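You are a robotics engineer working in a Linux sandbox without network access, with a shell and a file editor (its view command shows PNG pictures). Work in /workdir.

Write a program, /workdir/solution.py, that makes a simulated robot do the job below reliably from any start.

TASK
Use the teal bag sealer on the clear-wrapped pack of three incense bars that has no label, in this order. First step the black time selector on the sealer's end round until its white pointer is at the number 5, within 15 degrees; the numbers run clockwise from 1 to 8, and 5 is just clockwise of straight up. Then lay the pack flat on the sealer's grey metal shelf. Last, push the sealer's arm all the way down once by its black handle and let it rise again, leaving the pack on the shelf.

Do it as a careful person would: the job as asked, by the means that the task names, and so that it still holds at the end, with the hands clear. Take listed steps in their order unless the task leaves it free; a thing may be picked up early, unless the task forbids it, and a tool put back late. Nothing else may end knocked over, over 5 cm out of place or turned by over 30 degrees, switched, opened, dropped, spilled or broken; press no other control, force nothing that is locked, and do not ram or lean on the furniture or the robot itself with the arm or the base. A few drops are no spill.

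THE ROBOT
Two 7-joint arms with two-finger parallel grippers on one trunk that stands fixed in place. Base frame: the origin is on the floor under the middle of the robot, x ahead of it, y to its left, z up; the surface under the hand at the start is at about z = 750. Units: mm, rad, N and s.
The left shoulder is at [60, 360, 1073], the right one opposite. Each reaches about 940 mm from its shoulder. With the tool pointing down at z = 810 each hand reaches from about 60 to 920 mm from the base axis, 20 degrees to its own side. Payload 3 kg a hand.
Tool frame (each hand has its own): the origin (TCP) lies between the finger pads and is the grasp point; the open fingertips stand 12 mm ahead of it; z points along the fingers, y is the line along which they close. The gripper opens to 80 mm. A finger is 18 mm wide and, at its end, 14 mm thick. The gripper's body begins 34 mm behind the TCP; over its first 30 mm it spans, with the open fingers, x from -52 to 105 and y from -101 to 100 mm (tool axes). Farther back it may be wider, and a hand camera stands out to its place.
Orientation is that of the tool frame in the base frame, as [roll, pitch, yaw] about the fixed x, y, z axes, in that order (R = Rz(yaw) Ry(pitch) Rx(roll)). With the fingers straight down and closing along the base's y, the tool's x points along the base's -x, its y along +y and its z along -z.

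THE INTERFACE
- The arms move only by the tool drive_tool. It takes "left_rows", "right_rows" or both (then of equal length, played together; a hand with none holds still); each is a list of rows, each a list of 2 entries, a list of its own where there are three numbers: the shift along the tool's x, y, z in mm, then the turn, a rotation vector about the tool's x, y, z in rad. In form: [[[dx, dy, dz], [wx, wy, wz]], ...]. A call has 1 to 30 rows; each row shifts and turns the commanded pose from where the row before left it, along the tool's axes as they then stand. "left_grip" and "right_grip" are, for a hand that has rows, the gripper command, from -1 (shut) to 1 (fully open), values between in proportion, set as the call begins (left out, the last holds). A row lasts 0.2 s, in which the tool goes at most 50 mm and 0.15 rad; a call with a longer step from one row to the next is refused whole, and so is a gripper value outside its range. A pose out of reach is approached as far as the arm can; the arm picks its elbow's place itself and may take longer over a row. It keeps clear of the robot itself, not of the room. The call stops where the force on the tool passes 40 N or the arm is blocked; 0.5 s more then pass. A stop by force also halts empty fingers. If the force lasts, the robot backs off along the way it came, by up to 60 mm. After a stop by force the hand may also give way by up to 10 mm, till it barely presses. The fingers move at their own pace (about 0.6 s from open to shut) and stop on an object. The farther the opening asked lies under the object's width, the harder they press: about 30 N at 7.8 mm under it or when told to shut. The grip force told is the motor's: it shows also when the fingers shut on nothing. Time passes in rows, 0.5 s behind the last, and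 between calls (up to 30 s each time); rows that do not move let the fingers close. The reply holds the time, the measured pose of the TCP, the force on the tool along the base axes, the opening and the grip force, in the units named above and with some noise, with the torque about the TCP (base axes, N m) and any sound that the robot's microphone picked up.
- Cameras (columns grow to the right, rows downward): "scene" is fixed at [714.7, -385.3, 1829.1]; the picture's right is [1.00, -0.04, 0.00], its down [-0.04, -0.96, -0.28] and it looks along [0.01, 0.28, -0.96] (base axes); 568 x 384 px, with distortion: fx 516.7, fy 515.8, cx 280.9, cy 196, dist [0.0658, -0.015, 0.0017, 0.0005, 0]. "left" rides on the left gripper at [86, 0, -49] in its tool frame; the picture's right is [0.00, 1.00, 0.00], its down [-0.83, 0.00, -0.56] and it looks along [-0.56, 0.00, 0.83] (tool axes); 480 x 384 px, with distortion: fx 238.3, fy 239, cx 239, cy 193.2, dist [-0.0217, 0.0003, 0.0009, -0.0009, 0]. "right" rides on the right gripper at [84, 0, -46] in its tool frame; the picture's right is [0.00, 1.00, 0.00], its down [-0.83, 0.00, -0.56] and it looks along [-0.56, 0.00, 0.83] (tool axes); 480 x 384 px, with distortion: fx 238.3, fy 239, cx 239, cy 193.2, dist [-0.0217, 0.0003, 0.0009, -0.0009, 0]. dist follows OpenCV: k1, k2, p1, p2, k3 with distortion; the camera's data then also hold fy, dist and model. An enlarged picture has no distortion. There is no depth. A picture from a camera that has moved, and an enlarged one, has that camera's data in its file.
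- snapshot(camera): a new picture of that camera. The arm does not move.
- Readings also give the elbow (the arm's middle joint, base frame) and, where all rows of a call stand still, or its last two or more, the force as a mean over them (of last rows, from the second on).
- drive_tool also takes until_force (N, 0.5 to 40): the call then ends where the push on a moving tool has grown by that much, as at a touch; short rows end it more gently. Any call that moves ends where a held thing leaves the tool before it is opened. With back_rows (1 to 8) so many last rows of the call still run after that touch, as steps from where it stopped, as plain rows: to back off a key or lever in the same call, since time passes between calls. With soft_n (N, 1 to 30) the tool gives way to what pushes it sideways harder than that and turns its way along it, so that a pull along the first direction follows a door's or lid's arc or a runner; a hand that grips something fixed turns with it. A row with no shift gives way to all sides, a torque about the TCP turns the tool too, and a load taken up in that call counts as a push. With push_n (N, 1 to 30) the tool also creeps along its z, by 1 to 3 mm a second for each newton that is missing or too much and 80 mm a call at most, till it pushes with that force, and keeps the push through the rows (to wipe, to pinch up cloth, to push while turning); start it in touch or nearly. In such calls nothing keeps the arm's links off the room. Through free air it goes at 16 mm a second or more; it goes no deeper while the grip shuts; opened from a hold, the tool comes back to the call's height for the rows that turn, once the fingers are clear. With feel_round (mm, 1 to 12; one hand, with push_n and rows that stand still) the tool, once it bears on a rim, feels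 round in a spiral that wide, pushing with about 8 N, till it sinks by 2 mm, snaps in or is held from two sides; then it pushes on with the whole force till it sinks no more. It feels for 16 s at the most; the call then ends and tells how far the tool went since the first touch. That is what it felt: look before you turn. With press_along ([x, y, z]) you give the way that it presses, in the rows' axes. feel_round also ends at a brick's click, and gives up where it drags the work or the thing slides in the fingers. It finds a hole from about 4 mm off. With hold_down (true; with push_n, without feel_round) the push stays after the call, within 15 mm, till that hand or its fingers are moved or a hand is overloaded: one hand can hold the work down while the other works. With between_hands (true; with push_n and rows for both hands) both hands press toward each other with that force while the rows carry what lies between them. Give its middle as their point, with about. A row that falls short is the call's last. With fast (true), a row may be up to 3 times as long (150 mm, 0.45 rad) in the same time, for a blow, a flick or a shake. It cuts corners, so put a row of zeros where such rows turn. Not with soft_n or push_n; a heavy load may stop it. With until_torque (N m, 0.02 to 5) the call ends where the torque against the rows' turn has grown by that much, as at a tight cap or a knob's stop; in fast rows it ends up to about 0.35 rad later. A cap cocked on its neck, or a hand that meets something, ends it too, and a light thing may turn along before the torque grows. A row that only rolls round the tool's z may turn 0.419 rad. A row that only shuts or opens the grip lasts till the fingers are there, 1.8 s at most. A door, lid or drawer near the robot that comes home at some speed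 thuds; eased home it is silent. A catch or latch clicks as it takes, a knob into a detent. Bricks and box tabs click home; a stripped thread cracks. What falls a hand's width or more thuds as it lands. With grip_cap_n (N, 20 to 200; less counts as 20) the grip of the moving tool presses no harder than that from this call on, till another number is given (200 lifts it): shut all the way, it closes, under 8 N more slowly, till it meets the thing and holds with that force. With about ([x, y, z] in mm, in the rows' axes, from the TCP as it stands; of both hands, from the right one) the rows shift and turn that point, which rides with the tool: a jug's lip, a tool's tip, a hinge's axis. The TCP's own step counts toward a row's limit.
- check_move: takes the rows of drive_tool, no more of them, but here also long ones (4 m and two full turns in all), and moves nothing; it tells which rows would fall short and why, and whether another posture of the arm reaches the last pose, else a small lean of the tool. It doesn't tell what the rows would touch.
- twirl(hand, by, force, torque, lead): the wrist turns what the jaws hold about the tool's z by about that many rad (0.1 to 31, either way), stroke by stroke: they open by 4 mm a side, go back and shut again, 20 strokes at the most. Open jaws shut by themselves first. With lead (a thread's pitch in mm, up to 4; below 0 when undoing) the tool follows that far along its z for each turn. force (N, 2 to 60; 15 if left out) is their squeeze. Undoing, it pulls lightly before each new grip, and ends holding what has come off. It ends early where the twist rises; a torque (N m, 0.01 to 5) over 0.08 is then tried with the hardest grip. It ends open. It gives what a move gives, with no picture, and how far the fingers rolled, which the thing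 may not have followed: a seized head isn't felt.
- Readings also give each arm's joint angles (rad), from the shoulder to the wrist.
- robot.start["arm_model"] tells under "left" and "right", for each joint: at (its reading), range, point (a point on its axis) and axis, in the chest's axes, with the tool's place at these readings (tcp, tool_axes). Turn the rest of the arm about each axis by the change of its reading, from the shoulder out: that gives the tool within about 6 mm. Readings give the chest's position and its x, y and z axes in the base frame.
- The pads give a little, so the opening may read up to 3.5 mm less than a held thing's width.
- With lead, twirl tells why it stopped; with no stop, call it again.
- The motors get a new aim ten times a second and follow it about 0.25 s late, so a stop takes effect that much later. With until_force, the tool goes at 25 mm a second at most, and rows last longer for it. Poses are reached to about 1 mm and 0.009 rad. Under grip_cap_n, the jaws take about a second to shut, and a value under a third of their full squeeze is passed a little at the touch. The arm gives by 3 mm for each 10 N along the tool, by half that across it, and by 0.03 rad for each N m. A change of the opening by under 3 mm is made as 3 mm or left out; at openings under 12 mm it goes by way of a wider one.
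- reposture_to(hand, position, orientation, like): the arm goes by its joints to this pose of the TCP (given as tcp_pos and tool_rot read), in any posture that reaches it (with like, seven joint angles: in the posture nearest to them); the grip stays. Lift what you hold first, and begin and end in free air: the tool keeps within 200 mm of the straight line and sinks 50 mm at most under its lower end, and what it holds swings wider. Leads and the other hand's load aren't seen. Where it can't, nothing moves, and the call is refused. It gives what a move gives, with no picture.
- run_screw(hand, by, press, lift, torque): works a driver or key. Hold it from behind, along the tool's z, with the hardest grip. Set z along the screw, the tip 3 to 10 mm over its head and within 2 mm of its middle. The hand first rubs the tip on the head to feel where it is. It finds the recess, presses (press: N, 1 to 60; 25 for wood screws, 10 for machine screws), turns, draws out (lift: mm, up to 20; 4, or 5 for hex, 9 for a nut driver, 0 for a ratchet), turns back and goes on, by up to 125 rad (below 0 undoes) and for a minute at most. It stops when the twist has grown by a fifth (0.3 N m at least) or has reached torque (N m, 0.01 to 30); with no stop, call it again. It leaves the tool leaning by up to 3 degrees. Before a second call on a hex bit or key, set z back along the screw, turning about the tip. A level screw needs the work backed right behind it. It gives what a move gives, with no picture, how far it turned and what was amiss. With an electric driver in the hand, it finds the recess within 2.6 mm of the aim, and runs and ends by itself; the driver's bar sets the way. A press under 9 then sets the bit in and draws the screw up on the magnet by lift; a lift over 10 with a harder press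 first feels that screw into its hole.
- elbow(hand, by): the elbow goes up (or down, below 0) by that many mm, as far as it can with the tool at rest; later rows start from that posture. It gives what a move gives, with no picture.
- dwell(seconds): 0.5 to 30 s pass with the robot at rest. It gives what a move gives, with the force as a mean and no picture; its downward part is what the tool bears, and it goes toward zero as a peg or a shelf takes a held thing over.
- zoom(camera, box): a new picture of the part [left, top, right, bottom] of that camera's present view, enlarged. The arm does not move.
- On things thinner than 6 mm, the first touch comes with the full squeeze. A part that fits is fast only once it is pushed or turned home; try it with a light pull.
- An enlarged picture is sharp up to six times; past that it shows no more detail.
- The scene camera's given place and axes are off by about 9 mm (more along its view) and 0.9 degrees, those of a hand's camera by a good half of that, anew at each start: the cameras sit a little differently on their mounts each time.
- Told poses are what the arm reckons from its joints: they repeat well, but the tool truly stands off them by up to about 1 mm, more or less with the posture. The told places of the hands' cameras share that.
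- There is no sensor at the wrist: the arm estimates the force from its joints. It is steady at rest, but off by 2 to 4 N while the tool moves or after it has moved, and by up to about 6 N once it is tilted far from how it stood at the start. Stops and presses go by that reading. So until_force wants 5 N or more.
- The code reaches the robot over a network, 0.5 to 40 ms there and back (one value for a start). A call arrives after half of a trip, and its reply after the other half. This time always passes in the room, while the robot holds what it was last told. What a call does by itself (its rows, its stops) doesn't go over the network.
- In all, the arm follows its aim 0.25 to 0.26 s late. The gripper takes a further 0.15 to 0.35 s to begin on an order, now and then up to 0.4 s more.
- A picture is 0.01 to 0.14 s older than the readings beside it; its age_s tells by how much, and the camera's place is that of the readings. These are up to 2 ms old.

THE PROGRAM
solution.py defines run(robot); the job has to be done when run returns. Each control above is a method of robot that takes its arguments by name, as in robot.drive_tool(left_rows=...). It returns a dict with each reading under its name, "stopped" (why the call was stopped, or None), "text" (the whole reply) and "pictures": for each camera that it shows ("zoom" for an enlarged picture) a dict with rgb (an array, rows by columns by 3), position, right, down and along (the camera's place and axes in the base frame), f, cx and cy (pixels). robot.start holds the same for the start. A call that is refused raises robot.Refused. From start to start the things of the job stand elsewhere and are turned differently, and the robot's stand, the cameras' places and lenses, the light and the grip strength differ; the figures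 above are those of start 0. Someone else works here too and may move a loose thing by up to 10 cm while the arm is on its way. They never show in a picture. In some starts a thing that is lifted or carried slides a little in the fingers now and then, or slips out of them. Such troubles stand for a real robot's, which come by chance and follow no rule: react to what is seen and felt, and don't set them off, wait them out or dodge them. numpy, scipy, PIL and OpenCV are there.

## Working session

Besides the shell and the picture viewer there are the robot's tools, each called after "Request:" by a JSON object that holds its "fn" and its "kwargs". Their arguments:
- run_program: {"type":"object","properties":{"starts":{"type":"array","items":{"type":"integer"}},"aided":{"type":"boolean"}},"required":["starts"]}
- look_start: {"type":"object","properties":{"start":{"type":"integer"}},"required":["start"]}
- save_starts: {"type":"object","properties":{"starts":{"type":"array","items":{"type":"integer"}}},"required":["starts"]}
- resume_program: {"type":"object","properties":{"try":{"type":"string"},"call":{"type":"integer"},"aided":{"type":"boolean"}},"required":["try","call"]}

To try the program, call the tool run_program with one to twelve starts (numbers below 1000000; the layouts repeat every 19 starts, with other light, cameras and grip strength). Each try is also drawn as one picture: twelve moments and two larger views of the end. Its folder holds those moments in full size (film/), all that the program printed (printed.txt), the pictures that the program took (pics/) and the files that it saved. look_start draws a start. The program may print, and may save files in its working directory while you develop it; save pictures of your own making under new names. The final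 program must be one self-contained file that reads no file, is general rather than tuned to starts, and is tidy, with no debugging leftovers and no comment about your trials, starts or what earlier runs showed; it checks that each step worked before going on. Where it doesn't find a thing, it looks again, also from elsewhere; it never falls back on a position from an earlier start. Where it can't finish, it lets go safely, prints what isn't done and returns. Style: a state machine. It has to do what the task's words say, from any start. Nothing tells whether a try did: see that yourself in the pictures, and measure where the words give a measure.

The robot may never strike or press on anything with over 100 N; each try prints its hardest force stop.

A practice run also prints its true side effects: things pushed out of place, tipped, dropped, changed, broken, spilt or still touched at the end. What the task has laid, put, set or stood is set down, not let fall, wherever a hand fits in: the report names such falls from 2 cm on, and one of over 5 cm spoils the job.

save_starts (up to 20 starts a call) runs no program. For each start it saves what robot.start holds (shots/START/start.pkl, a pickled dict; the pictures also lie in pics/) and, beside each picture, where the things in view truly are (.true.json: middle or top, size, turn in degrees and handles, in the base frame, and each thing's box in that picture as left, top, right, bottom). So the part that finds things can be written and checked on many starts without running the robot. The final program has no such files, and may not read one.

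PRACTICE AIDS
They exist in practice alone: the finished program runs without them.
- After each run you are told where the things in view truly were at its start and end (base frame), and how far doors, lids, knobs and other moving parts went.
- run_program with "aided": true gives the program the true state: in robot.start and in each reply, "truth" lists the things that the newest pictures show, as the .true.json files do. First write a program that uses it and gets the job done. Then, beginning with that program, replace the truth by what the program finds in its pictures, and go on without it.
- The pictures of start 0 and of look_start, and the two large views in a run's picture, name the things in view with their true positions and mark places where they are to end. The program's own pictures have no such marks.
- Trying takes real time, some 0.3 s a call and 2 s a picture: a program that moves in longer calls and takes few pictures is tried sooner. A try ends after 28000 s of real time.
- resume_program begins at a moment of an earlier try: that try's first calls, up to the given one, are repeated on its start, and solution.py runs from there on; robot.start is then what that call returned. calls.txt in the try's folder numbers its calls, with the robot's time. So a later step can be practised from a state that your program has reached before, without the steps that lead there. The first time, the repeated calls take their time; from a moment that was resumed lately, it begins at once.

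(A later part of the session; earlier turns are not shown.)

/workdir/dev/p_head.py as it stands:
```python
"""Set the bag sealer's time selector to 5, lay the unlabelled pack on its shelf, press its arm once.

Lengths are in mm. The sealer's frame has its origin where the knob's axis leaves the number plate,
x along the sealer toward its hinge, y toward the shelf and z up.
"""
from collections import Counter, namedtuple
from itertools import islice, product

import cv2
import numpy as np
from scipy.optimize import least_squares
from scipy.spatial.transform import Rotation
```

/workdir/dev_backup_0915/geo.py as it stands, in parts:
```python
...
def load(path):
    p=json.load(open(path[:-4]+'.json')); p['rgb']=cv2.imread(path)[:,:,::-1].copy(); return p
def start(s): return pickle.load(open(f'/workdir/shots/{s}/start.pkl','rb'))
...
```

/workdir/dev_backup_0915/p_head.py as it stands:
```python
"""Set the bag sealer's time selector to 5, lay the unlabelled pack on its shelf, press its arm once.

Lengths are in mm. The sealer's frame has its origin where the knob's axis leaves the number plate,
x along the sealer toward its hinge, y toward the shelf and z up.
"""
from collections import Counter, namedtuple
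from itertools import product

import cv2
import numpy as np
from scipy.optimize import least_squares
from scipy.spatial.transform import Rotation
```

View /workdir/runs/015_start118/film.png

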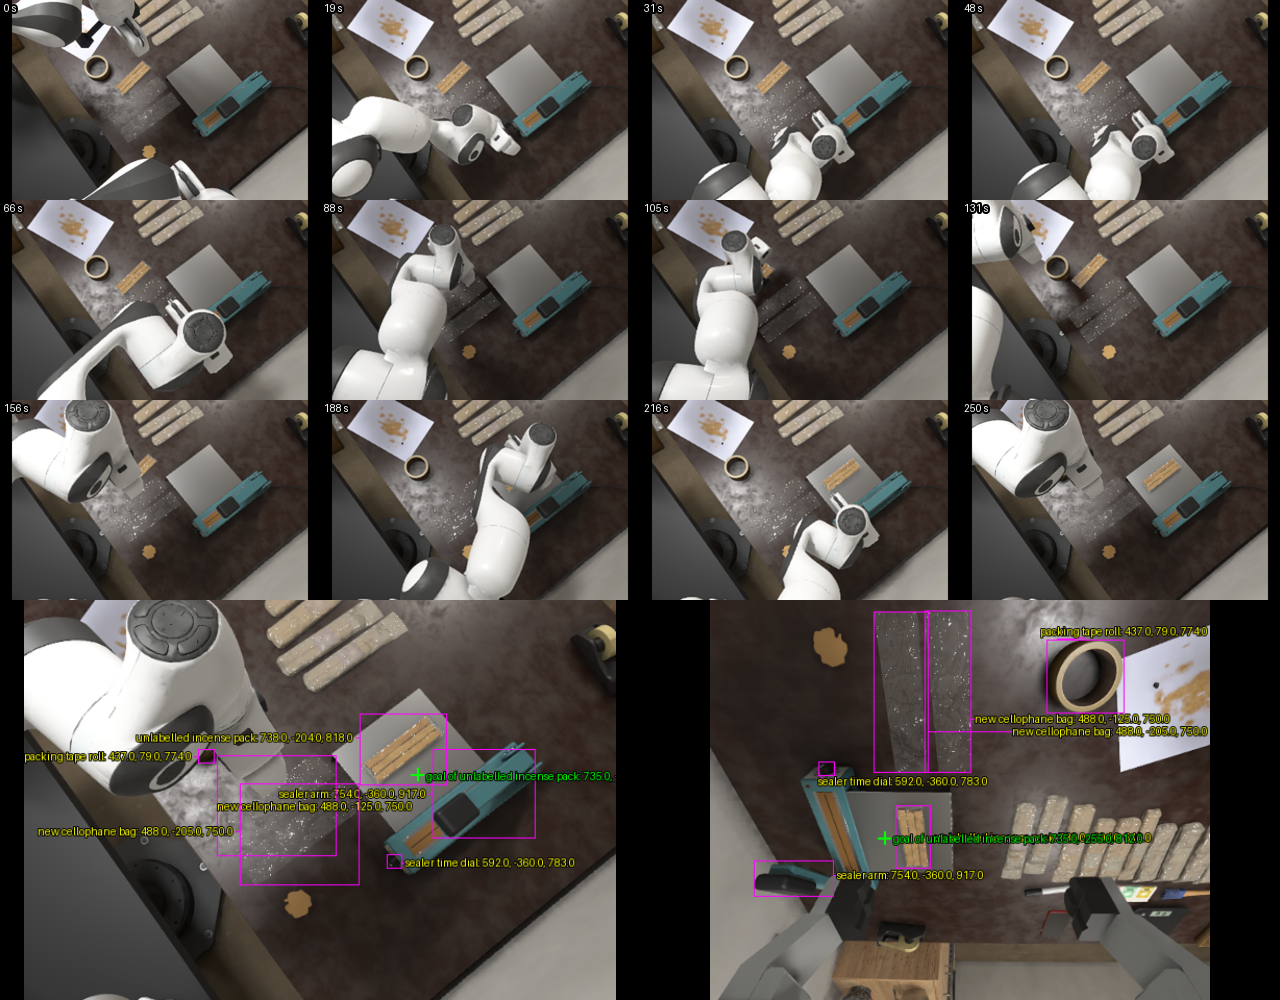

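```bash
cd /workdir/runs; ls 015_start118; tail -32 015_start118/calls.txt | cut -c1-260; echo; tail -24 015_start115/calls.txt | cut -c1-260; cat ../start0/pics/000_scene.true.json 2>/dev/null | head -5; ls ../shots | head -3
```

```text
calls.txt
film
film.png
pics
printed.txt
solution.py
95 181.3 s drive_tool
96 182.2 s drive_tool
97 185.2 s drive_tool
98 186.3 s drive_tool
99 188.3 s drive_tool
100 189.2 s drive_tool
101 192.5 s drive_tool
102 192.5 s snapshot
103 200.2 s drive_tool
104 200.2 s snapshot
105 204.5 s drive_tool
106 204.5 s snapshot
107 206.7 s drive_tool
108 209.2 s drive_tool
109 215.8 s drive_tool
110 216.8 s drive_tool
111 218.1 s drive_tool
112 219.5 s drive_tool
113 220.6 s drive_tool
114 227.2 s drive_tool
115 228.3 s drive_tool
116 229.5 s drive_tool
117 231.4 s drive_tool
118 233.0 s drive_tool
119 234.3 s drive_tool
120 234.4 s snapshot
121 237.0 s drive_tool
122 238.2 s drive_tool
123 238.2 s snapshot
124 244.7 s drive_tool
125 244.7 s snapshot
126 250.2 s drive_tool

64 113.2 s drive_tool
65 113.2 s snapshot
66 117.1 s drive_tool
67 117.2 s snapshot
68 119.2 s drive_tool
69 121.7 s drive_tool
70 128.2 s drive_tool
71 129.1 s drive_tool
72 130.5 s drive_tool
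73 131.8 s drive_tool
74 133.1 s drive_tool
75 134.0 s drive_tool
76 140.6 s drive_tool
77 141.7 s drive_tool
78 142.8 s drive_tool
79 144.7 s drive_tool
80 146.2 s drive_tool
81 147.6 s drive_tool
82 147.6 s snapshot
83 150.2 s drive_tool
84 150.2 s snapshot
85 158.6 s drive_tool
86 158.6 s snapshot
87 164.0 s drive_tool
0
1
10
```

```bash
cd /workdir; ls shots/0 shots/0/pics; python3 -c "
import json,glob
for f in glob.glob('shots/4/pics/*scene*.true.json'):
    d=json.load(open(f))
    for t in (d if isinstance(d,list) else d.get('things',d)): print(t)
"; grep -h -A12 "== press" runs/011_start1/log.txt | cut -c1-230 | sed 's/q=\[[^]]*\] el=\[[^]]*\]//'; grep -h -A14 "== press" runs/011_start5/log.txt | cut -c1-330 | sed 's/q=\[[^]]*\] el=\[[^]]*\]//'
```

```text
shots/0:
pics
start.pkl

shots/0/pics:
000_left.json
000_left.png
000_left.true.json
000_right.json
000_right.png
000_right.true.json
000_scene.json
000_scene.png
000_scene.true.json
{'name': 'sealer time dial', 'centre': [592.0, -360.0, 783.0], 'handles': [[591.0, -360.0, 783.0]], 'moves': 'turns', 'axis': [1.0, 0.0, 0.0], 'pivot': [600.0, -360.0, 783.0], 'now': 38.6, 'shut_open': [0.0, 270.0], 'box': [201, 256, 213, 265]}
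{'name': 'unlabelled incense pack', 'centre': [529.0, -35.0, 756.0], 'size': [49.0, 166.0, 12.0], 'yaw': 98.0, 'tilt': 0, 'foot_top_z': [750.0, 762.0], 'box': [348, 216, 375, 294]}
{'name': 'sealer shelf', 'top': [735.0, -255.0, 812.0], 'size': [260.0, 210.0], 'yaw': -90.0}
{'name': 'sealer arm', 'centre': [754.0, -360.0, 917.0], 'handles': [[693.0, -360.0, 980.0]], 'moves': 'turns', 'axis': [0.0, -1.0, 0.0], 'pivot': [897.0, -360.0, 829.0], 'now': -0.0, 'shut_open': [0.0, 30.0], 'box': [165, 283, 197, 394]}
{'name': 'packing tape roll', 'centre': [437.0, 79.0, 774.0], 'size': [95.0, 94.0, 48.0], 'yaw': -90.0, 'tilt': 0, 'foot_top_z': [750.0, 798.0], 'box': [395, 195, 445, 242]}
== press
  78 t=131.6 r n=7 {} p=[629.8, -310.7, 1084.2] F=[-1.5, 0.2, 0.8] w=79.9   
  79 snapshot right
  80 t=133.7 r n=1 {'right_grip': -1.0} p=[630.0, -310.5, 1084.2] F=[-1.5, 0.1, 0.7] w=0.0   
  81 t=136.2 r n=10 {} p=[813.6, -310.7, 1020.3] F=[-0.8, -0.7, 1.0] w=0.0   
  82 t=140.2 r n=17 {} p=[753.3, -310.9, 894.0] F=[1.3, -0.7, 8.0] w=0.0   
  83 t=145.2 r n=28 {'until_force': 17.0} p=[750.8, -311.0, 874.6] F=[-1.2, -0.4, 7.3] w=0.0  stopped in row 23 (right hand): TOUCH {'heard': 'thud'}
  84 t=149.9 r n=21 {} p=[814.7, -310.9, 1017.1] F=[-1.9, -0.4, 0.7] w=0.0   
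  85 t=151.0 r n=3 {} p=[813.2, -311.3, 1021.1] F=[-1.5, -0.2, 0.9] w=0.0   
  86 t=152.9 r n=7 {} p=[630.4, -310.5, 1084.6] F=[-0.8, -0.3, 0.7] w=0.0   
  87 t=154.3 r n=1 {'right_grip': 1.0} p=[630.3, -310.4, 1084.9] F=[-0.8, -0.1, 0.7] w=79.7   
   sealer err [1.2 0.2 1.1] -0.1 dial 154.2 roll [538.8 129.2] true [537.0, 129.0, 774.0]
   pack [ 835.8 -176.   825.1] 164.9 pitch/roll [0. 0.] local [135.3 135.1  41. ] true [840.0, -175.0, 818.0] 75.0 tilt 0
== press
  68 t=117.3 r n=9 {} p=[480.7, -309.8, 1084.1] F=[-0.1, 0.8, -1.9] w=80.0   
  69 snapshot right
  70 t=119.2 r n=1 {'right_grip': -1.0} p=[480.8, -309.7, 1084.3] F=[0.2, 0.8, -1.8] w=0.0   
  71 t=121.7 r n=10 {} p=[664.7, -310.1, 1020.8] F=[0.0, -1.6, -1.5] w=0.0   
  72 t=125.7 r n=17 {} p=[603.9, -310.2, 893.8] F=[2.4, -0.8, 5.8] w=0.0   
  73 t=130.5 r n=28 {'until_force': 17.0} p=[601.2, -310.4, 874.4] F=[-0.9, -1.5, 7.2] w=0.0  stopped in row 21 (right hand): TOUCH {'heard': 'thud'}
  74 t=135.2 r n=21 {} p=[666.1, -310.0, 1017.6] F=[-0.1, -0.8, -1.9] w=0.0   
  75 t=136.3 r n=3 {} p=[665.1, -310.1, 1021.0] F=[0.5, -0.2, -2.0] w=0.0   
  76 t=138.3 r n=7 {} p=[480.9, -310.6, 1083.9] F=[2.0, -1.1, -0.9] w=0.0   
  77 t=139.6 r n=1 {'right_grip': 1.0} p=[481.0, -310.6, 1083.9] F=[2.1, -1.1, -0.9] w=80.0   
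   sealer err [ 2.5 -0.1  1.3] 0.1 dial 155.6 roll [389.2 127.9] true [387.0, 129.0, 774.0]
   pack [ 686.4 -172.3  825.3] 29.7 pitch/roll [-0. -0.] local [135.1 137.6  41. ] true [688.0, -172.0, 818.0] 119.0 tilt 0
== watch_arm
  78 t=141.0 r n=4 {} p=[481.0, -310.6, 1083.9] F=[2.0, -1.1, -0.7] w=80.0   
```

```bash
cd /workdir; cp solution.py final_015.py; for r in runs/01[2-4]*; do if grep -q "== press" $r/log.txt; then echo $r; grep -h -A16 "== press" $r/log.txt | sed 's/q=\[[^]]*\] el=\[[^]]*\]//' | sed -n '5,12p' | cut -c1-200; fi; done
```

```text
runs/012_start10
  81 t=146.2 r n=10 {} p=[662.9, -309.5, 1021.0] F=[1.3, -2.5, 0.5] w=0.0   
  82 t=152.8 r n=30 {} p=[600.2, -309.7, 880.7] F=[0.9, -3.5, 6.9] w=0.0   
  83 t=153.7 r n=2 {} p=[600.2, -309.7, 880.7] F=[0.9, -3.3, 6.6] w=0.0   
  84 t=155.0 r n=4 {} p=[599.8, -309.7, 878.2] F=[1.4, -4.1, 6.7] w=0.0   {'heard': 'thud'}
  85 t=156.4 r n=4 {} p=[599.3, -309.4, 874.6] F=[-1.2, -4.2, 7.2] w=0.0   
  86 t=157.7 r n=4 {} p=[598.9, -309.5, 872.1] F=[-1.6, -4.0, 7.6] w=0.0   
  87 t=159.0 r n=4 {} p=[598.9, -309.5, 872.0] F=[-2.1, -4.2, 12.8] w=0.0   
  88 t=160.3 r n=4 {} p=[598.9, -309.5, 872.0] F=[-4.3, -4.6, 19.3] w=0.0   
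runs/012_start11
  81 t=150.5 r n=10 {} p=[812.7, -358.3, 1020.7] F=[1.9, -0.1, 0.8] w=0.0   
  82 t=157.0 r n=30 {} p=[750.1, -358.6, 880.6] F=[2.9, -1.7, 9.5] w=0.0   
  83 t=158.0 r n=2 {} p=[750.1, -358.6, 880.7] F=[2.8, -1.6, 9.5] w=0.0   
  84 t=159.3 r n=4 {} p=[749.8, -358.5, 877.7] F=[-0.6, -0.1, 10.7] w=0.0   {'heard': 'thud'}
  85 t=160.6 r n=4 {} p=[749.7, -358.6, 875.3] F=[-1.0, -0.3, 11.0] w=0.0   
  86 t=162.0 r n=4 {} p=[749.3, -358.6, 872.4] F=[-0.9, -0.6, 11.4] w=0.0   
  87 t=163.3 r n=4 {} p=[749.2, -358.6, 872.0] F=[-1.3, -0.6, 15.0] w=0.0   
  88 t=164.6 r n=4 {} p=[749.2, -358.6, 872.0] F=[-3.4, -0.6, 20.0] w=0.0   
runs/012_start13
  154 t=289.5 r n=10 {} p=[813.9, -359.0, 1021.0] F=[-0.7, -2.1, 0.1] w=0.0   
  155 t=296.0 r n=30 {} p=[750.8, -358.5, 880.7] F=[0.9, 1.0, 8.9] w=0.0   
  156 t=297.0 r n=2 {} p=[750.8, -358.5, 880.8] F=[1.3, 0.6, 8.8] w=0.0   
  157 t=298.3 r n=4 {} p=[750.4, -358.6, 877.6] F=[-1.5, -1.3, 8.9] w=0.0   {'heard': 'thud'}
  158 t=299.6 r n=4 {} p=[750.4, -358.8, 874.8] F=[-1.0, -2.1, 9.5] w=0.0   
  159 t=301.0 r n=4 {} p=[749.8, -358.7, 872.7] F=[-0.6, -1.7, 8.2] w=0.0   
  160 t=302.3 r n=4 {} p=[749.7, -358.6, 872.0] F=[-4.9, -1.3, 13.0] w=0.0   
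  161 t=303.6 r n=4 {} p=[749.7, -358.6, 872.0] F=[-6.5, -1.2, 19.1] w=0.0   
runs/012_start16
  80 t=143.2 r n=10 {} p=[666.4, -309.1, 1021.0] F=[-1.2, -0.4, -1.4] w=0.0   
  81 t=144.3 r n=3 {} p=[664.5, -310.6, 1021.0] F=[-0.3, 0.1, -1.0] w=0.0   
  82 t=150.8 r n=30 {} p=[602.6, -310.4, 880.5] F=[-0.9, 2.0, 7.2] w=0.0   
  83 t=151.8 r n=2 {} p=[602.6, -310.4, 880.5] F=[-0.6, 2.0, 7.0] w=0.0   
  84 t=153.1 r n=4 {} p=[602.3, -310.5, 877.1] F=[-2.2, -0.1, 7.2] w=0.0   {'heard': 'thud'}
  85 t=154.4 r n=4 {} p=[601.8, -310.4, 874.8] F=[-1.4, -0.3, 7.8] w=0.0   
  86 t=155.8 r n=4 {} p=[601.4, -310.3, 872.5] F=[-1.5, 0.1, 9.0] w=0.0   
  87 t=157.1 r n=4 {} p=[601.4, -310.3, 872.5] F=[-3.3, -0.4, 15.0] w=0.0   
runs/012_start8
  108 t=215.4 r n=10 {} p=[661.1, -310.7, 1020.3] F=[0.0, -0.5, -0.3] w=0.0   
  109 t=221.9 r n=30 {} p=[598.8, -310.9, 879.6] F=[1.8, 1.1, 8.4] w=0.0   
  110 t=222.8 r n=2 {} p=[598.7, -310.9, 879.3] F=[1.5, 1.3, 8.5] w=0.0   
  111 t=224.1 r n=4 {} p=[598.3, -310.9, 876.3] F=[-1.7, 0.1, 9.4] w=0.0   {'heard': 'thud'}
  112 t=225.4 r n=4 {} p=[598.0, -310.6, 873.8] F=[-1.7, 0.6, 8.9] w=0.0   
  113 t=226.7 r n=4 {} p=[597.5, -310.9, 870.3] F=[-1.3, 0.0, 9.4] w=0.0   
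  114 t=228.1 r n=4 {} p=[597.5, -310.9, 870.3] F=[-2.3, 0.0, 15.1] w=0.0   
  115 t=229.3 r n=4 {} p=[597.5, -310.9, 870.3] F=[-4.2, -0.1, 23.1] w=0.0   
```

```bash
cd /workdir/dev; cat p_head.py p_geom.py > ../solution.py; cat >> ../solution.py <<'EOF'
def run(robot):
    def show(r):
        print(r['time'], r['right_tcp_pos'], r['right_tool_rot'], r['right_wrist_force'], r['right_torque'], r['right_joint angles'], r['right_elbow'], r['stopped'], r.get('heard'), [t['now'] for t in r.get('truth') or [] if t['name']=='sealer arm'])
    r = robot.start; show(r)
    R = Rotation.from_euler('xyz', r['right_tool_rot']).as_matrix()
    d = (R.T @ [0, 0, -1.5]).tolist(); z = [0, 0, 0]
    for i in range(6):
        r = robot.drive_tool(right_rows=[[d, z], [d, z], [z, z], [z, z]]); show(r)
        if r['stopped']: print(r['text']); break
    r = robot.dwell(seconds=1); show(r)
EOF
```

```text
(no output)
```

Request:
{"fn": "resume_program", "kwargs": {"try": "015_start118", "call": 110, "aided": true}}

```text
start 118: the program ran to its end; ended at 226 s after 7 calls; force stops 1, the hardest at 40 N; side effects: sealer arm is still touched; picture: runs/016_start118/film.png
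truly, at the start (base frame, mm): sealer time dial middle [592.0, -360.0, 783.0], turned to 38.6 degrees (shut 0.0, open 270.0); unlabelled incense pack middle [529.0, -35.0, 756.0], turned 98.0 degrees; sealer shelf top [735.0, -255.0, 812.0], turned -90.0 degrees; sealer arm middle [754.0, -360.0, 917.0], turned to -0.0 degrees (shut 0.0, open 30.0); packing tape roll middle [437.0, 79.0, 774.0], turned -90.0 degrees; new cellophane bag middle [488.0, -125.0, 750.0]
truly, at the end (base frame, mm): sealer time dial middle [592.0, -360.0, 783.0], turned to 154.6 degrees (shut 0.0, open 270.0); unlabelled incense pack middle [738.0, -204.0, 818.0], turned 90.0 degrees; sealer shelf top [735.0, -255.0, 812.0], turned -90.0 degrees; sealer arm middle [729.0, -360.0, 834.0], turned to 30.0 degrees (shut 0.0, open 30.0); impulse bag sealer middle [760.0, -263.0, 797.0], turned -90.0 degrees; new cellophane bag middle [488.0, -205.0, 750.0]; new cellophane bag middle [488.0, -125.0, 750.0]; impulse bag sealer cord middle [1020.0, -492.0, 796.0]; pino incense bar middle [780.0, 25.0, 756.0], turned -91.0 degrees; pino label slip middle [797.0, 32.0, 762.0], its own corners [[774.0, 48.0, 762.0], [773.0, 16.0, 762.0], [821.0, 15.0, 762.0], [822.0, 47.0, 762.0]], 100% lying open; pino incense bar middle [779.0, 39.0, 756.0], turned -91.0 degrees; dusty pino bag middle [813.0, 32.0, 757.0]
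truly, parts that move: sealer time dial turns from 0 (shut) to 270 (open) degrees: 38.6 at the start, 38.6 to 154.6 on the way, 154.6 at the end; sealer arm turns from 0 (shut) to 30 (open) degrees: -0 at the start, -0 to 30 on the way, 30 at the end
216.8 [648.9, -360.1, 880.1] [-3.14, 0.265, 3.138] [0.8, 0.4, 5.8] [-0.01, -0.12, -0.09] [-0.595, 0.405, 0.548, 2.236, -0.574, 0.335, 0.415] [240.9, -430.1, 1335.9] None None [28.1]
218.1 [648.4, -360.1, 877.0] [-3.14, 0.264, 3.138] [0.8, -0.8, 7.0] [-0.03, 0.02, -0.03] [-0.588, 0.41, 0.541, 2.236, -0.581, 0.333, 0.422] [242.1, -431.2, 1335.1] None thud [28.8]
219.5 [648.2, -360.2, 874.3] [-3.14, 0.264, 3.14] [-3.2, 0.9, 7.6] [-0.1, -0.06, -0.1] [-0.62, 0.426, 0.569, 2.231, -0.627, 0.339, 0.452] [244.1, -436.0, 1332.0] None None [29.4]
220.8 [648.0, -360.1, 871.8] [-3.14, 0.264, 3.14] [-3.0, 0.9, 8.3] [-0.08, -0.06, -0.06] [-0.614, 0.431, 0.562, 2.231, -0.634, 0.333, 0.457] [245.1, -436.8, 1331.1] None None [30.0]
222.2 [647.9, -360.1, 871.7] [-3.138, 0.264, 3.14] [-4.7, 0.5, 15.4] [-0.07, 0.0, -0.05] [-0.613, 0.431, 0.559, 2.231, -0.634, 0.332, 0.459] [245.1, -436.8, 1331.1] None None [30.0]
223.5 [647.9, -360.0, 871.7] [-3.138, 0.265, 3.14] [-6.5, 0.3, 22.0] [-0.07, 0.05, -0.08] [-0.609, 0.431, 0.557, 2.231, -0.635, 0.332, 0.461] [245.1, -435.9, 1331.1] None None [30.0]
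224.9 [647.9, -360.0, 871.7] [-3.138, 0.265, 3.14] [-8.2, 0.0, 28.5] [-0.06, 0.13, -0.05] [-0.607, 0.431, 0.555, 2.231, -0.637, 0.33, 0.461] [245.9, -436.0, 1331.1] None None [30.0]
226.4 [647.9, -360.0, 871.7] [-3.138, 0.265, 3.14] [-8.3, 0.1, 28.6] [-0.07, 0.13, -0.04] [-0.607, 0.431, 0.555, 2.231, -0.637, 0.33, 0.461] [245.9, -436.0, 1331.1] None None [30.0]
```

```bash
cd /workdir; cat > solution.py <<'EOF'
def run(robot):
    r = robot.start
    print(r.get('text', '')[:900]); print(r.get('stopped'))
EOF
```

```text
(no output)
```

Request:
{"fn": "resume_program", "kwargs": {"try": "015_start118", "call": 113}}

```text
start 118: the program ran to its end; ended at 221 s after 0 calls; force stops 1, the hardest at 40 N; side effects: sealer arm is still touched; picture: runs/017_start118/film.png
truly, at the start (base frame, mm): sealer time dial middle [592.0, -360.0, 783.0], turned to 38.6 degrees (shut 0.0, open 270.0); unlabelled incense pack middle [529.0, -35.0, 756.0], turned 98.0 degrees; sealer shelf top [735.0, -255.0, 812.0], turned -90.0 degrees; sealer arm middle [754.0, -360.0, 917.0], turned to -0.0 degrees (shut 0.0, open 30.0); packing tape roll middle [437.0, 79.0, 774.0], turned -90.0 degrees; new cellophane bag middle [488.0, -125.0, 750.0]
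truly, at the end (base frame, mm): sealer time dial middle [592.0, -360.0, 783.0], turned to 154.6 degrees (shut 0.0, open 270.0); unlabelled incense pack middle [738.0, -204.0, 818.0], turned 90.0 degrees; sealer shelf top [735.0, -255.0, 812.0], turned -90.0 degrees; sealer arm middle [730.0, -360.0, 836.0], turned to 29.4 degrees (shut 0.0, open 30.0); impulse bag sealer middle [760.0, -263.0, 797.0], turned -90.0 degrees; new cellophane bag middle [488.0, -205.0, 750.0]; new cellophane bag middle [488.0, -125.0, 750.0]; impulse bag sealer cord middle [1020.0, -492.0, 796.0]; pino incense bar middle [780.0, 25.0, 756.0], turned -91.0 degrees; pino label slip middle [797.0, 32.0, 762.0], its own corners [[774.0, 48.0, 762.0], [773.0, 16.0, 762.0], [821.0, 15.0, 762.0], [822.0, 47.0, 762.0]], 100% lying open; pino incense bar middle [779.0, 39.0, 756.0], turned -91.0 degrees; dusty pino bag middle [813.0, 32.0, 757.0]
truly, parts that move: sealer time dial turns from 0 (shut) to 270 (open) degrees: 38.6 at the start, 38.6 to 154.6 on the way, 154.6 at the end; sealer arm turns from 0 (shut) to 30 (open) degrees: -0 at the start, -0 to 29.5 on the way, 29.4 at the end
time: 220.6
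left_tcp_pos: [443.5, 427.7, 1203.7]
left_tool_rot: [3.14, 0.003, -2.969]
left_wrist_force: [-1.0, -1.1, 0.0]
left_torque: [0.04, 0.09, 0.06]
left_gripper_width: 80.0
left_finger_force: 0.0
left_joint angles: [0.248, -0.574, -0.323, 2.255, -0.176, 1.435, 0.169]
left_elbow: [-36.0, 411.0, 1380.9]
right_tcp_pos: [648.1, -360.7, 874.6]
right_tool_rot: [-3.138, 0.265, 3.14]
right_wrist_force: [-1.5, -1.1, 6.9]
right_torque: [0.02, -0.09, -0.01]
right_gripper_width: 9.6
right_finger_force: 0.0
right_joint angles: [-0.616, 0.422, 0.564, 2.234, -0.623, 0.333, 0.45]
right_elbow: [243.0, -435.9, 1333.0]
right joints allow a turn about the tool's z of: [2.793, -4.363]
chest position: [-0.2, -0.1, 1072.9]
chest axes: [[1.0, 0.0, 0.0001], [0.0, 1.0, 0.0001], [-0.0001, -0.0001, 1.0]]
stops so far: 2, the hardest at 40 N
stopped in row 3 (right hand): the force on the tool passed its limit
stopped in row 3 (right hand): the force on the tool passed its limit at 40 N (the readings are from after the stop); the commanded pose is now the measured one
```

Request:
{"fn": "resume_program", "kwargs": {"try": "015_start115", "call": 75}}

```text
start 115: the program ran to its end; ended at 134 s after 0 calls; force stops 1, the hardest at 40 N; side effects: sealer arm is still touched; picture: runs/018_start115/film.png
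truly, at the start (base frame, mm): sealer time dial middle [692.0, -310.0, 783.0], turned to 38.6 degrees (shut 0.0, open 270.0); unlabelled incense pack middle [721.0, 3.0, 756.0], turned 91.0 degrees; sealer shelf top [835.0, -205.0, 812.0], turned -90.0 degrees; sealer arm middle [854.0, -310.0, 917.0], turned to -0.0 degrees (shut 0.0, open 30.0)
truly, at the end (base frame, mm): sealer time dial middle [692.0, -310.0, 783.0], turned to 155.3 degrees (shut 0.0, open 270.0); unlabelled incense pack middle [836.0, -174.0, 818.0], turned 75.0 degrees; sealer shelf top [835.0, -205.0, 812.0], turned -90.0 degrees; sealer arm middle [830.0, -310.0, 837.0], turned to 28.9 degrees (shut 0.0, open 30.0); impulse bag sealer middle [860.0, -213.0, 797.0], turned -90.0 degrees; new cellophane bag middle [588.0, -155.0, 750.0]; new cellophane bag middle [588.0, -75.0, 750.0]; impulse bag sealer cord middle [1120.0, -442.0, 796.0]; pino incense bar middle [880.0, 75.0, 756.0], turned -91.0 degrees; pino label slip middle [898.0, 82.0, 762.0], its own corners [[874.0, 98.0, 762.0], [873.0, 66.0, 762.0], [921.0, 65.0, 762.0], [922.0, 97.0, 762.0]], 100% lying open; pino incense bar middle [879.0, 89.0, 756.0], turned -91.0 degrees; dusty pino bag middle [913.0, 82.0, 757.0]
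truly, parts that move: sealer time dial turns from 0 (shut) to 270 (open) degrees: 38.6 at the start, 38.6 to 155.3 on the way, 155.3 at the end; sealer arm turns from 0 (shut) to 30 (open) degrees: -0 at the start, -0 to 29.8 on the way, 28.9 at the end
time: 134.0
left_tcp_pos: [443.8, 427.8, 1203.3]
left_tool_rot: [-3.138, 0.0, -2.967]
left_wrist_force: [-0.3, 0.6, -0.1]
left_torque: [-0.07, -0.08, -0.04]
left_gripper_width: 80.0
left_finger_force: 0.0
left_joint angles: [0.188, -0.562, -0.281, 2.255, -0.147, 1.433, 0.143]
left_elbow: [-34.9, 402.1, 1382.8]
right_tcp_pos: [748.6, -311.4, 876.7]
right_tool_rot: [3.138, 0.269, 3.135]
right_wrist_force: [-0.6, 2.0, 8.1]
right_torque: [0.36, 0.06, 0.01]
right_gripper_width: 8.1
right_finger_force: 0.1
right_joint angles: [-0.042, 0.578, 0.115, 1.868, -0.175, 0.438, 0.201]
right_elbow: [301.1, -360.9, 1293.1]
right joints allow a turn about the tool's z of: [2.618, -4.363]
chest position: [-0.1, 0.1, 1072.9]
chest axes: [[1.0, 0.0, 0.0001], [0.0, 1.0, -0.0001], [-0.0001, 0.0001, 1.0]]
stops so far: 1, the hardest at 40 N
stopped in row 3 (right hand): the force on the tool passed its limit
stopped in row 3 (right hand): the force on the tool passed its limit at 40 N (the readings are from after the stop); the commanded pose is now the measured one
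```

```bash
cd /workdir; cp final_015.py solution.py; sed -n '50,96p' runs/015_start118/calls.txt | awk '{printf "%s:%s%s ", $1,$2,($4=="drive_tool"?"":"*")}'
```

```text
50:87.7 51:90.5 52:91.6 53:91.7* 54:97.9 55:97.9* 56:104.5 57:104.6* 58:106.2 59:107.7 60:113.3 61:114.2 62:117.8 63:119.8 64:121.5 65:125.8 66:125.8* 67:131.4 68:131.4* 69:136.2 70:136.2* 71:137.5 72:139.2 73:139.3* 74:140.9 75:143.0 76:144.7 77:146.8 78:147.9 79:149.1 80:152.0 81:153.6 82:156.2 83:156.2* 84:163.0 85:163.0* 86:167.7 87:167.7* 88:168.9 89:170.7 90:170.7* 91:172.3 92:174.5 93:176.2 94:178.3 95:181.3 96:182.2 
```

```bash
cd /workdir/dev; cat p_head.py p_geom.py > ../solution.py; cat >> ../solution.py <<'EOF'
def run(robot):
    r = robot.start; z = [0, 0, 0]; rng = np.random.default_rng(1)
    P0 = np.array(r['right_tcp_pos']); R = Rotation.from_euler('xyz', r['right_tool_rot']).as_matrix()
    def rows(v, n, rest=2): return [[(R.T @ np.array(v) / n).tolist(), z]] * n + [[z, z]] * rest
    for name, step, n in (('A', 3, 2), ('B', 3, 4), ('C', 3, 8), ('D', 12, 24), ('E', 6, 2)):
        out = []
        for rep in range(8):
            for i in range(int(24 / step)):
                r = robot.drive_tool(right_rows=rows([0, 0, -step], n))
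                if r['stopped'] or r['right_wrist_force'][2] > 19: break
            out.append(f"{'STOP' if r['stopped'] else 'ok'}:{r['right_tcp_pos'][2]}/{r['right_wrist_force'][2]:.0f}")
            if r['stopped']: robot.drive_tool(right_rows=rows([0, 0, 0], 1), right_grip=-1)
            else: r = robot.drive_tool(right_rows=rows([0, 0, 10], 4))
            for k in range(2):
                r = robot.drive_tool(right_rows=rows(P0 + [0, 0, rng.uniform(0, 3)] - r['right_tcp_pos'], 3))
        print(name, *out)
EOF
```

```text
(no output)
```

Request:
{"fn": "resume_program", "kwargs": {"try": "015_start118", "call": 110}}

```text
start 118: the program ran to its end; ended at 767 s after 290 calls; force stops 12, the hardest at 41 N; side effects: sealer arm is still touched; picture: runs/019_start118/film.png
truly, at the start (base frame, mm): sealer time dial middle [592.0, -360.0, 783.0], turned to 38.6 degrees (shut 0.0, open 270.0); unlabelled incense pack middle [529.0, -35.0, 756.0], turned 98.0 degrees; sealer shelf top [735.0, -255.0, 812.0], turned -90.0 degrees; sealer arm middle [754.0, -360.0, 917.0], turned to -0.0 degrees (shut 0.0, open 30.0); packing tape roll middle [437.0, 79.0, 774.0], turned -90.0 degrees; new cellophane bag middle [488.0, -125.0, 750.0]
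truly, at the end (base frame, mm): sealer time dial middle [592.0, -360.0, 783.0], turned to 154.6 degrees (shut 0.0, open 270.0); unlabelled incense pack middle [738.0, -204.0, 818.0], turned 90.0 degrees; sealer shelf top [735.0, -255.0, 812.0], turned -90.0 degrees; sealer arm middle [730.0, -360.0, 841.0], turned to 27.4 degrees (shut 0.0, open 30.0); impulse bag sealer middle [760.0, -263.0, 797.0], turned -90.0 degrees; new cellophane bag middle [488.0, -205.0, 750.0]; new cellophane bag middle [488.0, -125.0, 750.0]; impulse bag sealer cord middle [1020.0, -492.0, 796.0]; pino incense bar middle [780.0, 25.0, 756.0], turned -91.0 degrees; pino label slip middle [797.0, 32.0, 762.0], its own corners [[774.0, 48.0, 762.0], [773.0, 16.0, 762.0], [821.0, 15.0, 762.0], [822.0, 47.0, 762.0]], 100% lying open; pino incense bar middle [779.0, 39.0, 756.0], turned -91.0 degrees; dusty pino bag middle [813.0, 32.0, 757.0]
truly, parts that move: sealer time dial turns from 0 (shut) to 270 (open) degrees: 38.6 at the start, 38.6 to 154.6 on the way, 154.6 at the end; sealer arm turns from 0 (shut) to 30 (open) degrees: -0 at the start, -0 to 30 on the way, 27.4 at the end
A STOP:874.7/7 STOP:875.1/7 ok:871.8/25 ok:871.8/24 ok:871.7/24 ok:871.9/20 ok:871.6/24 ok:871.8/20
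B ok:871.8/22 ok:871.7/24 ok:871.5/24 ok:871.5/22 ok:871.7/20 ok:871.7/21 ok:871.7/24 ok:871.7/21
C ok:871.7/26 ok:871.6/20 ok:871.7/27 ok:871.7/20 ok:871.7/23 ok:871.7/20 ok:871.8/24 ok:871.7/26
D ok:871.6/36 STOP:873.5/7 STOP:873.3/7 STOP:873.5/8 STOP:873.5/7 STOP:873.4/8 STOP:873.3/6 STOP:873.2/7
E ok:871.6/22 ok:872.0/26 ok:871.9/25 STOP:875.1/7 STOP:875.2/7 STOP:874.6/8 ok:871.8/28 ok:871.8/23
```

```bash
cd /workdir; cp final_015.py solution.py
```

```text
(no output)
```

```bash
cd /workdir; cat > solution.py <<'EOF'
def run(robot):
    print('|'.join(l for l in robot.start.get('text', '').split('\n') if l.startswith(('stop','right_tcp','right_wr','right_gr','time'))))
EOF
```

```text
(no output)
```

Request:
{"fn": "resume_program", "kwargs": {"try": "015_start118", "call": 77}}

```text
start 118: the program ran to its end; ended at 147 s after 0 calls; force stops 1, the hardest at 40 N; side effects: pack plain is still touched; sealer arm was not taken as far as it goes; picture: runs/020_start118/film.png
truly, at the start (base frame, mm): sealer time dial middle [592.0, -360.0, 783.0], turned to 38.6 degrees (shut 0.0, open 270.0); unlabelled incense pack middle [529.0, -35.0, 756.0], turned 98.0 degrees; sealer shelf top [735.0, -255.0, 812.0], turned -90.0 degrees; sealer arm middle [754.0, -360.0, 917.0], turned to -0.0 degrees (shut 0.0, open 30.0); packing tape roll middle [437.0, 79.0, 774.0], turned -90.0 degrees; new cellophane bag middle [488.0, -125.0, 750.0]
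truly, at the end (base frame, mm): sealer time dial middle [592.0, -360.0, 783.0], turned to 154.6 degrees (shut 0.0, open 270.0); unlabelled incense pack middle [538.0, 0.0, 836.0], turned 100.0 degrees; sealer shelf top [735.0, -255.0, 812.0], turned -90.0 degrees; sealer arm middle [754.0, -360.0, 917.0], turned to -0.0 degrees (shut 0.0, open 30.0); packing tape roll middle [437.0, 79.0, 774.0], turned -90.0 degrees; new cellophane bag middle [488.0, -125.0, 750.0]; new cellophane bag middle [488.0, -205.0, 750.0]; resin lump middle [451.0, 215.0, 752.0], turned -39.0 degrees; pino incense bar middle [760.0, 85.0, 756.0], turned -92.0 degrees; pino incense bar middle [759.0, 101.0, 756.0], turned -92.0 degrees; pino incense bar middle [780.0, 25.0, 756.0], turned -91.0 degrees; pino incense bar middle [779.0, 39.0, 756.0], turned -91.0 degrees; pino label slip middle [777.0, 92.0, 763.0], its own corners [[754.0, 110.0, 763.0], [753.0, 76.0, 763.0], [801.0, 74.0, 763.0], [802.0, 108.0, 763.0]], 100% lying open; pino label slip middle [797.0, 32.0, 762.0], its own corners [[774.0, 48.0, 762.0], [773.0, 16.0, 762.0], [821.0, 15.0, 762.0], [822.0, 47.0, 762.0]], 100% lying open; dusty pino bag middle [792.0, 91.0, 757.0]; dusty pino bag middle [813.0, 32.0, 757.0]
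truly, parts that move: sealer time dial turns from 0 (shut) to 270 (open) degrees: 38.6 at the start, 38.6 to 154.6 on the way, 154.6 at the end; sealer arm turns from 0 (shut) to 30 (open) degrees: -0 at the start, -0 to -0 on the way, -0 at the end
time: 146.8|right_tcp_pos: [533.5, -1.0, 844.8]|right_wrist_force: [-0.1, 1.4, -0.9]|right_gripper_width: 48.3|stops so far: 1, the hardest at 40 N
```

```bash
cd /workdir; cp final_015.py solution.py; grep -l "left the tool" runs/01[1-4]*/log.txt
```

```text
runs/011_start1/log.txt
runs/012_start13/log.txt
runs/013_start17/log.txt
```

```bash
cd /workdir; awk '{printf "%s:%s%s ", $1,$2,($4=="drive_tool"?"":"*")}' runs/015_start118/calls.txt | cut -c1-900; echo; ls runs/015_start118/pics | grep png | tr '\n' ' '; grep -h -B8 -A8 "left the tool" runs/011_start1/log.txt | sed 's/q=\[[^]]*\] el=\[[^]]*\]//' | cut -c1-200
```

```text
1:4.6 2:7.0 3:7.0* 4:9.2 5:9.2* 6:12.1 7:12.1* 8:15.4 9:15.4* 10:18.8 11:18.8* 12:21.2 13:21.3* 14:22.9 15:25.3 16:27.2 17:28.4 18:31.1 19:32.3 20:34.5 21:35.6 22:37.0 23:39.7 24:40.9 25:43.0 26:44.2 27:45.5 28:48.3 29:49.8 30:52.0 31:53.1 32:54.3 33:57.1 34:59.0 35:60.6 36:61.8 37:63.1 38:63.2* 39:66.0 40:68.6 41:68.7* 42:75.8 43:75.8* 44:80.4 45:80.4* 46:81.7 47:83.4 48:83.5* 49:86.5 50:87.7 51:90.5 52:91.6 53:91.7* 54:97.9 55:97.9* 56:104.5 57:104.6* 58:106.2 59:107.7 60:113.3 61:114.2 62:117.8 63:119.8 64:121.5 65:125.8 66:125.8* 67:131.4 68:131.4* 69:136.2 70:136.2* 71:137.5 72:139.2 73:139.3* 74:140.9 75:143.0 76:144.7 77:146.8 78:147.9 79:149.1 80:152.0 81:153.6 82:156.2 83:156.2* 84:163.0 85:163.0* 86:167.7 87:167.7* 88:168.9 89:170.7 90:170.7* 91:172.3 92:174.5 93:176.2 94:178.3 95:181.3 96:182.2 97:185.2 98:186.3 99:188.3 100:189.2 101:192.5 102:192.5* 103:200.2 104:200.2* 105:

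000_left.png 000_right.png 000_scene.png 004_right.png 006_zoom.png 009_zoom.png 011_zoom.png 014_zoom.png 016_zoom.png 048_zoom.png 052_right.png 055_right.png 057_right.png 061_right.png 067_right.png 070_right.png 073_right.png 084_right.png 087_right.png 089_right.png 093_right.png 105_right.png 107_right.png 110_right.png 113_right.png 127_right.png 130_right.png 132_right.png 148_right.png 151_right.png 154_right.png   47 t=73.9 r n=6 {} p=[671.8, 1.2, 797.9] F=[0.0, -0.9, 0.3] w=72.1   
  48 snapshot right
  49 t=75.4 r n=5 {'until_force': 8.0} p=[672.6, 1.0, 777.9] F=[0.0, -0.5, 1.2] w=72.1   
  50 t=77.3 r n=7 {'until_force': 8.0} p=[672.5, 1.0, 766.1] F=[0.6, 0.6, 0.8] w=72.1   
  51 t=79.0 r n=1 {'right_grip': -1.0} p=[672.4, 0.9, 766.2] F=[1.0, 0.7, 0.8] w=48.3   
   sealer err [1.2 0.2 1.1] -0.1 dial 154.2 roll [538.8 129.2] true [537.0, 129.0, 774.0]
   pack [717.6   2.1 763.1] 1.0 pitch/roll [-0.  0.] local [ 16.8 312.9 -21. ] true [721.0, 2.0, 756.0] 91.0 tilt 0
== carry
  52 t=80.7 r n=8 {} p=[672.8, 0.8, 844.0] F=[-0.7, -0.1, 0.6] w=0.0  stopped in row 6 (right hand): the held thing left the tool; the commanded pose is now the measured one 
   sealer err [1.2 0.2 1.1] -0.1 dial 154.2 roll [538.8 129.2] true [537.0, 129.0, 774.0]
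   pack [717.6   2.1 763.1] 1.0 pitch/roll [-0.  0.] local [ 16.8 312.9 -21. ] true [720.0, 2.0, 756.0] 91.0 tilt 0
== recover
  53 t=83.6 r n=4 {'until_force': 16.0} p=[672.9, 1.3, 904.2] F=[-0.6, -0.5, 0.4] w=0.0   
  54 t=84.9 r n=1 {'right_grip': 1.0} p=[672.9, 1.3, 904.3] F=[-0.6, -0.5, 0.5] w=79.7   
   sealer err [1.2 0.2 1.1] -0.1 dial 154.2 roll [538.8 129.2] true [537.0, 129.0, 774.0]
   pack [717.6   2.1 763.1] 1.0 pitch/roll [-0.  0.] local [ 16.8 312.9 -21. ] true [720.0, 2.0, 756.0] 91.0 tilt 0
== survey
```

```bash
cd /workdir; cat > solution.py <<'EOF'
import numpy as np
from scipy.spatial.transform import Rotation
def run(robot):
    def show(r): print('|'.join(l for l in r.get('text', '').split('\n') if l.startswith(('stop','right_tcp','right_wr','right_gr','time'))))
    r = robot.start; show(r); z=[0,0,0]
    R = Rotation.from_euler('xyz', r['right_tool_rot']).as_matrix()
    def rows(v, n, rest=1): return [[(R.T @ np.array(v) / n).tolist(), z]] * n + [[z, z]] * rest
    for n in (1, 5, 1, 5):
        r = robot.drive_tool(right_rows=rows([0,0,-2.5], n)); show(r)
        r = robot.drive_tool(right_rows=rows([0,0,10], 3), right_grip=-1)
        r = robot.drive_tool(right_rows=rows([0,0,-24], 12), until_force=6); show(r)
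EOF
```

```text
(no output)
```

Request:
{"fn": "resume_program", "kwargs": {"try": "015_start118", "call": 60}}

```text
start 118: the program ran to its end; ended at 131 s after 12 calls; force stops 0; side effects: pack plain is still touched; sealer arm was not taken as far as it goes; picture: runs/021_start118/film.png
truly, at the start (base frame, mm): sealer time dial middle [592.0, -360.0, 783.0], turned to 38.6 degrees (shut 0.0, open 270.0); unlabelled incense pack middle [529.0, -35.0, 756.0], turned 98.0 degrees; sealer shelf top [735.0, -255.0, 812.0], turned -90.0 degrees; sealer arm middle [754.0, -360.0, 917.0], turned to -0.0 degrees (shut 0.0, open 30.0); packing tape roll middle [437.0, 79.0, 774.0], turned -90.0 degrees; new cellophane bag middle [488.0, -125.0, 750.0]
truly, at the end (base frame, mm): sealer time dial middle [592.0, -360.0, 783.0], turned to 154.6 degrees (shut 0.0, open 270.0); unlabelled incense pack middle [470.0, -3.0, 756.0], turned 100.0 degrees; sealer shelf top [735.0, -255.0, 812.0], turned -90.0 degrees; sealer arm middle [754.0, -360.0, 917.0], turned to -0.0 degrees (shut 0.0, open 30.0); packing tape roll middle [437.0, 79.0, 774.0], turned -90.0 degrees; new cellophane bag middle [488.0, -125.0, 750.0]; new cellophane bag middle [488.0, -205.0, 750.0]; resin lump middle [451.0, 215.0, 752.0], turned -39.0 degrees; pino incense bar middle [760.0, 85.0, 756.0], turned -92.0 degrees; pino incense bar middle [759.0, 101.0, 756.0], turned -92.0 degrees; pino incense bar middle [779.0, 39.0, 756.0], turned -91.0 degrees; pino incense bar middle [780.0, 25.0, 756.0], turned -91.0 degrees; sheet of paper middle [460.0, 312.0, 750.0], its own corners [[308.0, 411.0, 750.0], [417.0, 135.0, 750.0], [613.0, 213.0, 750.0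], [503.0, 489.0, 750.0]], 100% lying open; pino label slip middle [777.0, 92.0, 763.0], its own corners [[754.0, 110.0, 763.0], [753.0, 76.0, 763.0], [801.0, 74.0, 763.0], [802.0, 108.0, 763.0]], 100% lying open; pino label slip middle [797.0, 32.0, 762.0], its own corners [[774.0, 48.0, 762.0], [773.0, 16.0, 762.0], [821.0, 15.0, 762.0], [822.0, 47.0, 762.0]], 100% lying open; dusty pino bag middle [792.0, 91.0, 757.0]
truly, parts that move: sealer time dial turns from 0 (shut) to 270 (open) degrees: 38.6 at the start, 38.6 to 154.6 on the way, 154.6 at the end; sealer arm turns from 0 (shut) to 30 (open) degrees: -0 at the start, -0 to -0 on the way, -0 at the end
time: 113.3|right_tcp_pos: [471.4, -2.9, 774.0]|right_wrist_force: [-0.5, 2.4, 1.6]|right_gripper_width: 0.0|stopped in row 25 (right hand): the force on the tool changed by as much as was asked; the commanded pose now lies on the row's line, as far along as the tool got
time: 114.2|right_tcp_pos: [471.6, -3.3, 774.0]|right_wrist_force: [-0.9, 0.9, 8.0]|right_gripper_width: 0.0
time: 117.4|right_tcp_pos: [471.5, -3.4, 774.0]|right_wrist_force: [-1.1, 0.9, 1.0]|right_gripper_width: 0.0|stopped in row 6 (right hand): the force on the tool changed by as much as was asked; the commanded pose now lies on the row's line, as far along as the tool got
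time: 119.2|right_tcp_pos: [471.1, -3.7, 774.0]|right_wrist_force: [-1.9, 0.0, 5.9]|right_gripper_width: 0.0
time: 122.4|right_tcp_pos: [472.0, -3.6, 774.2]|right_wrist_force: [0.0, 1.2, 0.6]|right_gripper_width: 0.0|stopped in row 7 (right hand): the force on the tool changed by as much as was asked; the commanded pose now lies on the row's line, as far along as the tool got
time: 123.4|right_tcp_pos: [471.8, -3.8, 774.2]|right_wrist_force: [-0.2, 1.6, 4.6]|right_gripper_width: 0.0
time: 126.5|right_tcp_pos: [471.6, -3.5, 773.9]|right_wrist_force: [-0.3, 1.2, 0.8]|right_gripper_width: 0.0|stopped in row 6 (right hand): the force on the tool changed by as much as was asked; the commanded pose now lies on the row's line, as far along as the tool got
time: 128.3|right_tcp_pos: [471.2, -3.8, 773.9]|right_wrist_force: [-1.2, 0.1, 5.8]|right_gripper_width: 0.0
time: 131.4|right_tcp_pos: [471.7, -3.9, 774.0]|right_wrist_force: [-0.8, 2.3, 2.4]|right_gripper_width: 0.0|stopped in row 6 (right hand): the force on the tool changed by as much as was asked; the commanded pose now lies on the row's line, as far along as the tool got
```

```bash
cd /workdir; cp final_015.py solution.py
```

```text
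(no output)
```

```bash
cd /workdir; cat > solution.py <<'EOF'
def run(robot):
    print('|'.join(l for l in robot.start.get('text', '').split('\n') if l.startswith(('stop','right_tcp','right_wr','right_gr','time'))))
EOF
```

```text
(no output)
```

Request:
{"fn": "resume_program", "kwargs": {"try": "015_start118", "call": 62}}

```text
start 118: the program ran to its end; ended at 118 s after 0 calls; force stops 1, the hardest at 40 N; side effects: pack plain is still touched; sealer arm was not taken as far as it goes; picture: runs/022_start118/film.png
truly, at the start (base frame, mm): sealer time dial middle [592.0, -360.0, 783.0], turned to 38.6 degrees (shut 0.0, open 270.0); unlabelled incense pack middle [529.0, -35.0, 756.0], turned 98.0 degrees; sealer shelf top [735.0, -255.0, 812.0], turned -90.0 degrees; sealer arm middle [754.0, -360.0, 917.0], turned to -0.0 degrees (shut 0.0, open 30.0); packing tape roll middle [437.0, 79.0, 774.0], turned -90.0 degrees; new cellophane bag middle [488.0, -125.0, 750.0]
truly, at the end (base frame, mm): sealer time dial middle [592.0, -360.0, 783.0], turned to 154.6 degrees (shut 0.0, open 270.0); unlabelled incense pack middle [539.0, -1.0, 756.0], turned 100.0 degrees; sealer shelf top [735.0, -255.0, 812.0], turned -90.0 degrees; sealer arm middle [754.0, -360.0, 917.0], turned to -0.0 degrees (shut 0.0, open 30.0); packing tape roll middle [437.0, 79.0, 774.0], turned -90.0 degrees; new cellophane bag middle [488.0, -125.0, 750.0]; new cellophane bag middle [488.0, -205.0, 750.0]; resin lump middle [451.0, 215.0, 752.0], turned -39.0 degrees; pino incense bar middle [760.0, 85.0, 756.0], turned -92.0 degrees; pino incense bar middle [780.0, 25.0, 756.0], turned -91.0 degrees; pino incense bar middle [779.0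, 39.0, 756.0], turned -91.0 degrees; pino incense bar middle [759.0, 101.0, 756.0], turned -92.0 degrees; pino label slip middle [777.0, 92.0, 763.0], its own corners [[754.0, 110.0, 763.0], [753.0, 76.0, 763.0], [801.0, 74.0, 763.0], [802.0, 108.0, 763.0]], 100% lying open; pino label slip middle [797.0, 32.0, 762.0], its own corners [[774.0, 48.0, 762.0], [773.0, 16.0, 762.0], [821.0, 15.0, 762.0], [822.0, 47.0, 762.0]], 100% lying open; dusty pino bag middle [792.0, 91.0, 757.0]; dusty pino bag middle [813.0, 32.0, 757.0]
truly, parts that move: sealer time dial turns from 0 (shut) to 270 (open) degrees: 38.6 at the start, 38.6 to 154.6 on the way, 154.6 at the end; sealer arm turns from 0 (shut) to 30 (open) degrees: -0 at the start, -0 to -0 on the way, -0 at the end
time: 117.8|right_tcp_pos: [540.0, -4.8, 774.0]|right_wrist_force: [-1.7, 1.2, 2.2]|right_gripper_width: 0.2|stops so far: 1, the hardest at 40 N|stopped in row 14 (right hand): the force on the tool passed its limit at 40 N (the readings are from after the stop); the commanded pose is now the measured one
```

```bash
cd /workdir; cp final_015.py solution.py
```

```text
(no output)
```

```bash
cd /workdir; cat > solution.py <<'EOF'
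import numpy as np
from scipy.spatial.transform import Rotation
def run(robot):
    r = robot.start; z=[0,0,0]
    R = Rotation.from_euler('xyz', r['right_tool_rot']).as_matrix()
    def rows(v, n, rest=1): return [[(R.T @ np.array(v) / n).tolist(), z]] * n + [[z, z]] * rest
    def packx():
        t = robot.snapshot(camera='right')['truth']
        return [k['centre'][0] for k in t if k['name'].startswith('unlab')][0]
    for pre, n, rest in ((2.5, 14, 0), (2.5, 28, 2), (1.5, 28, 2), (1.5, 14, 2)):
        out = []
        for rep in range(6):
            r = robot.drive_tool(right_rows=rows([0,0,-pre], 4)); f0 = r['right_wrist_force'][2]
            goal = 540 if r['right_tcp_pos'][0] < 505 else 470
            r = robot.drive_tool(right_rows=rows([goal - r['right_tcp_pos'][0],0,0], n, rest), until_force=16)
            s = r['stopped'] and ('LIMIT' if 'limit' in r['stopped'] else 'touch')
            out.append(f"{s or 'ok'} {f0:.0f}>{r['right_wrist_force'][2]:.0f}N x{r['right_tcp_pos'][0]:.0f}" + (f' pack {packx():.0f}' if rep % 3 == 2 else ''))
            r = robot.drive_tool(right_rows=rows([0,0,10], 3), right_grip=-1)
            r = robot.drive_tool(right_rows=rows([0,0,-24], 12), until_force=6)
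        print(pre, n, ' | '.join(out))
EOF
```

```text
(no output)
```

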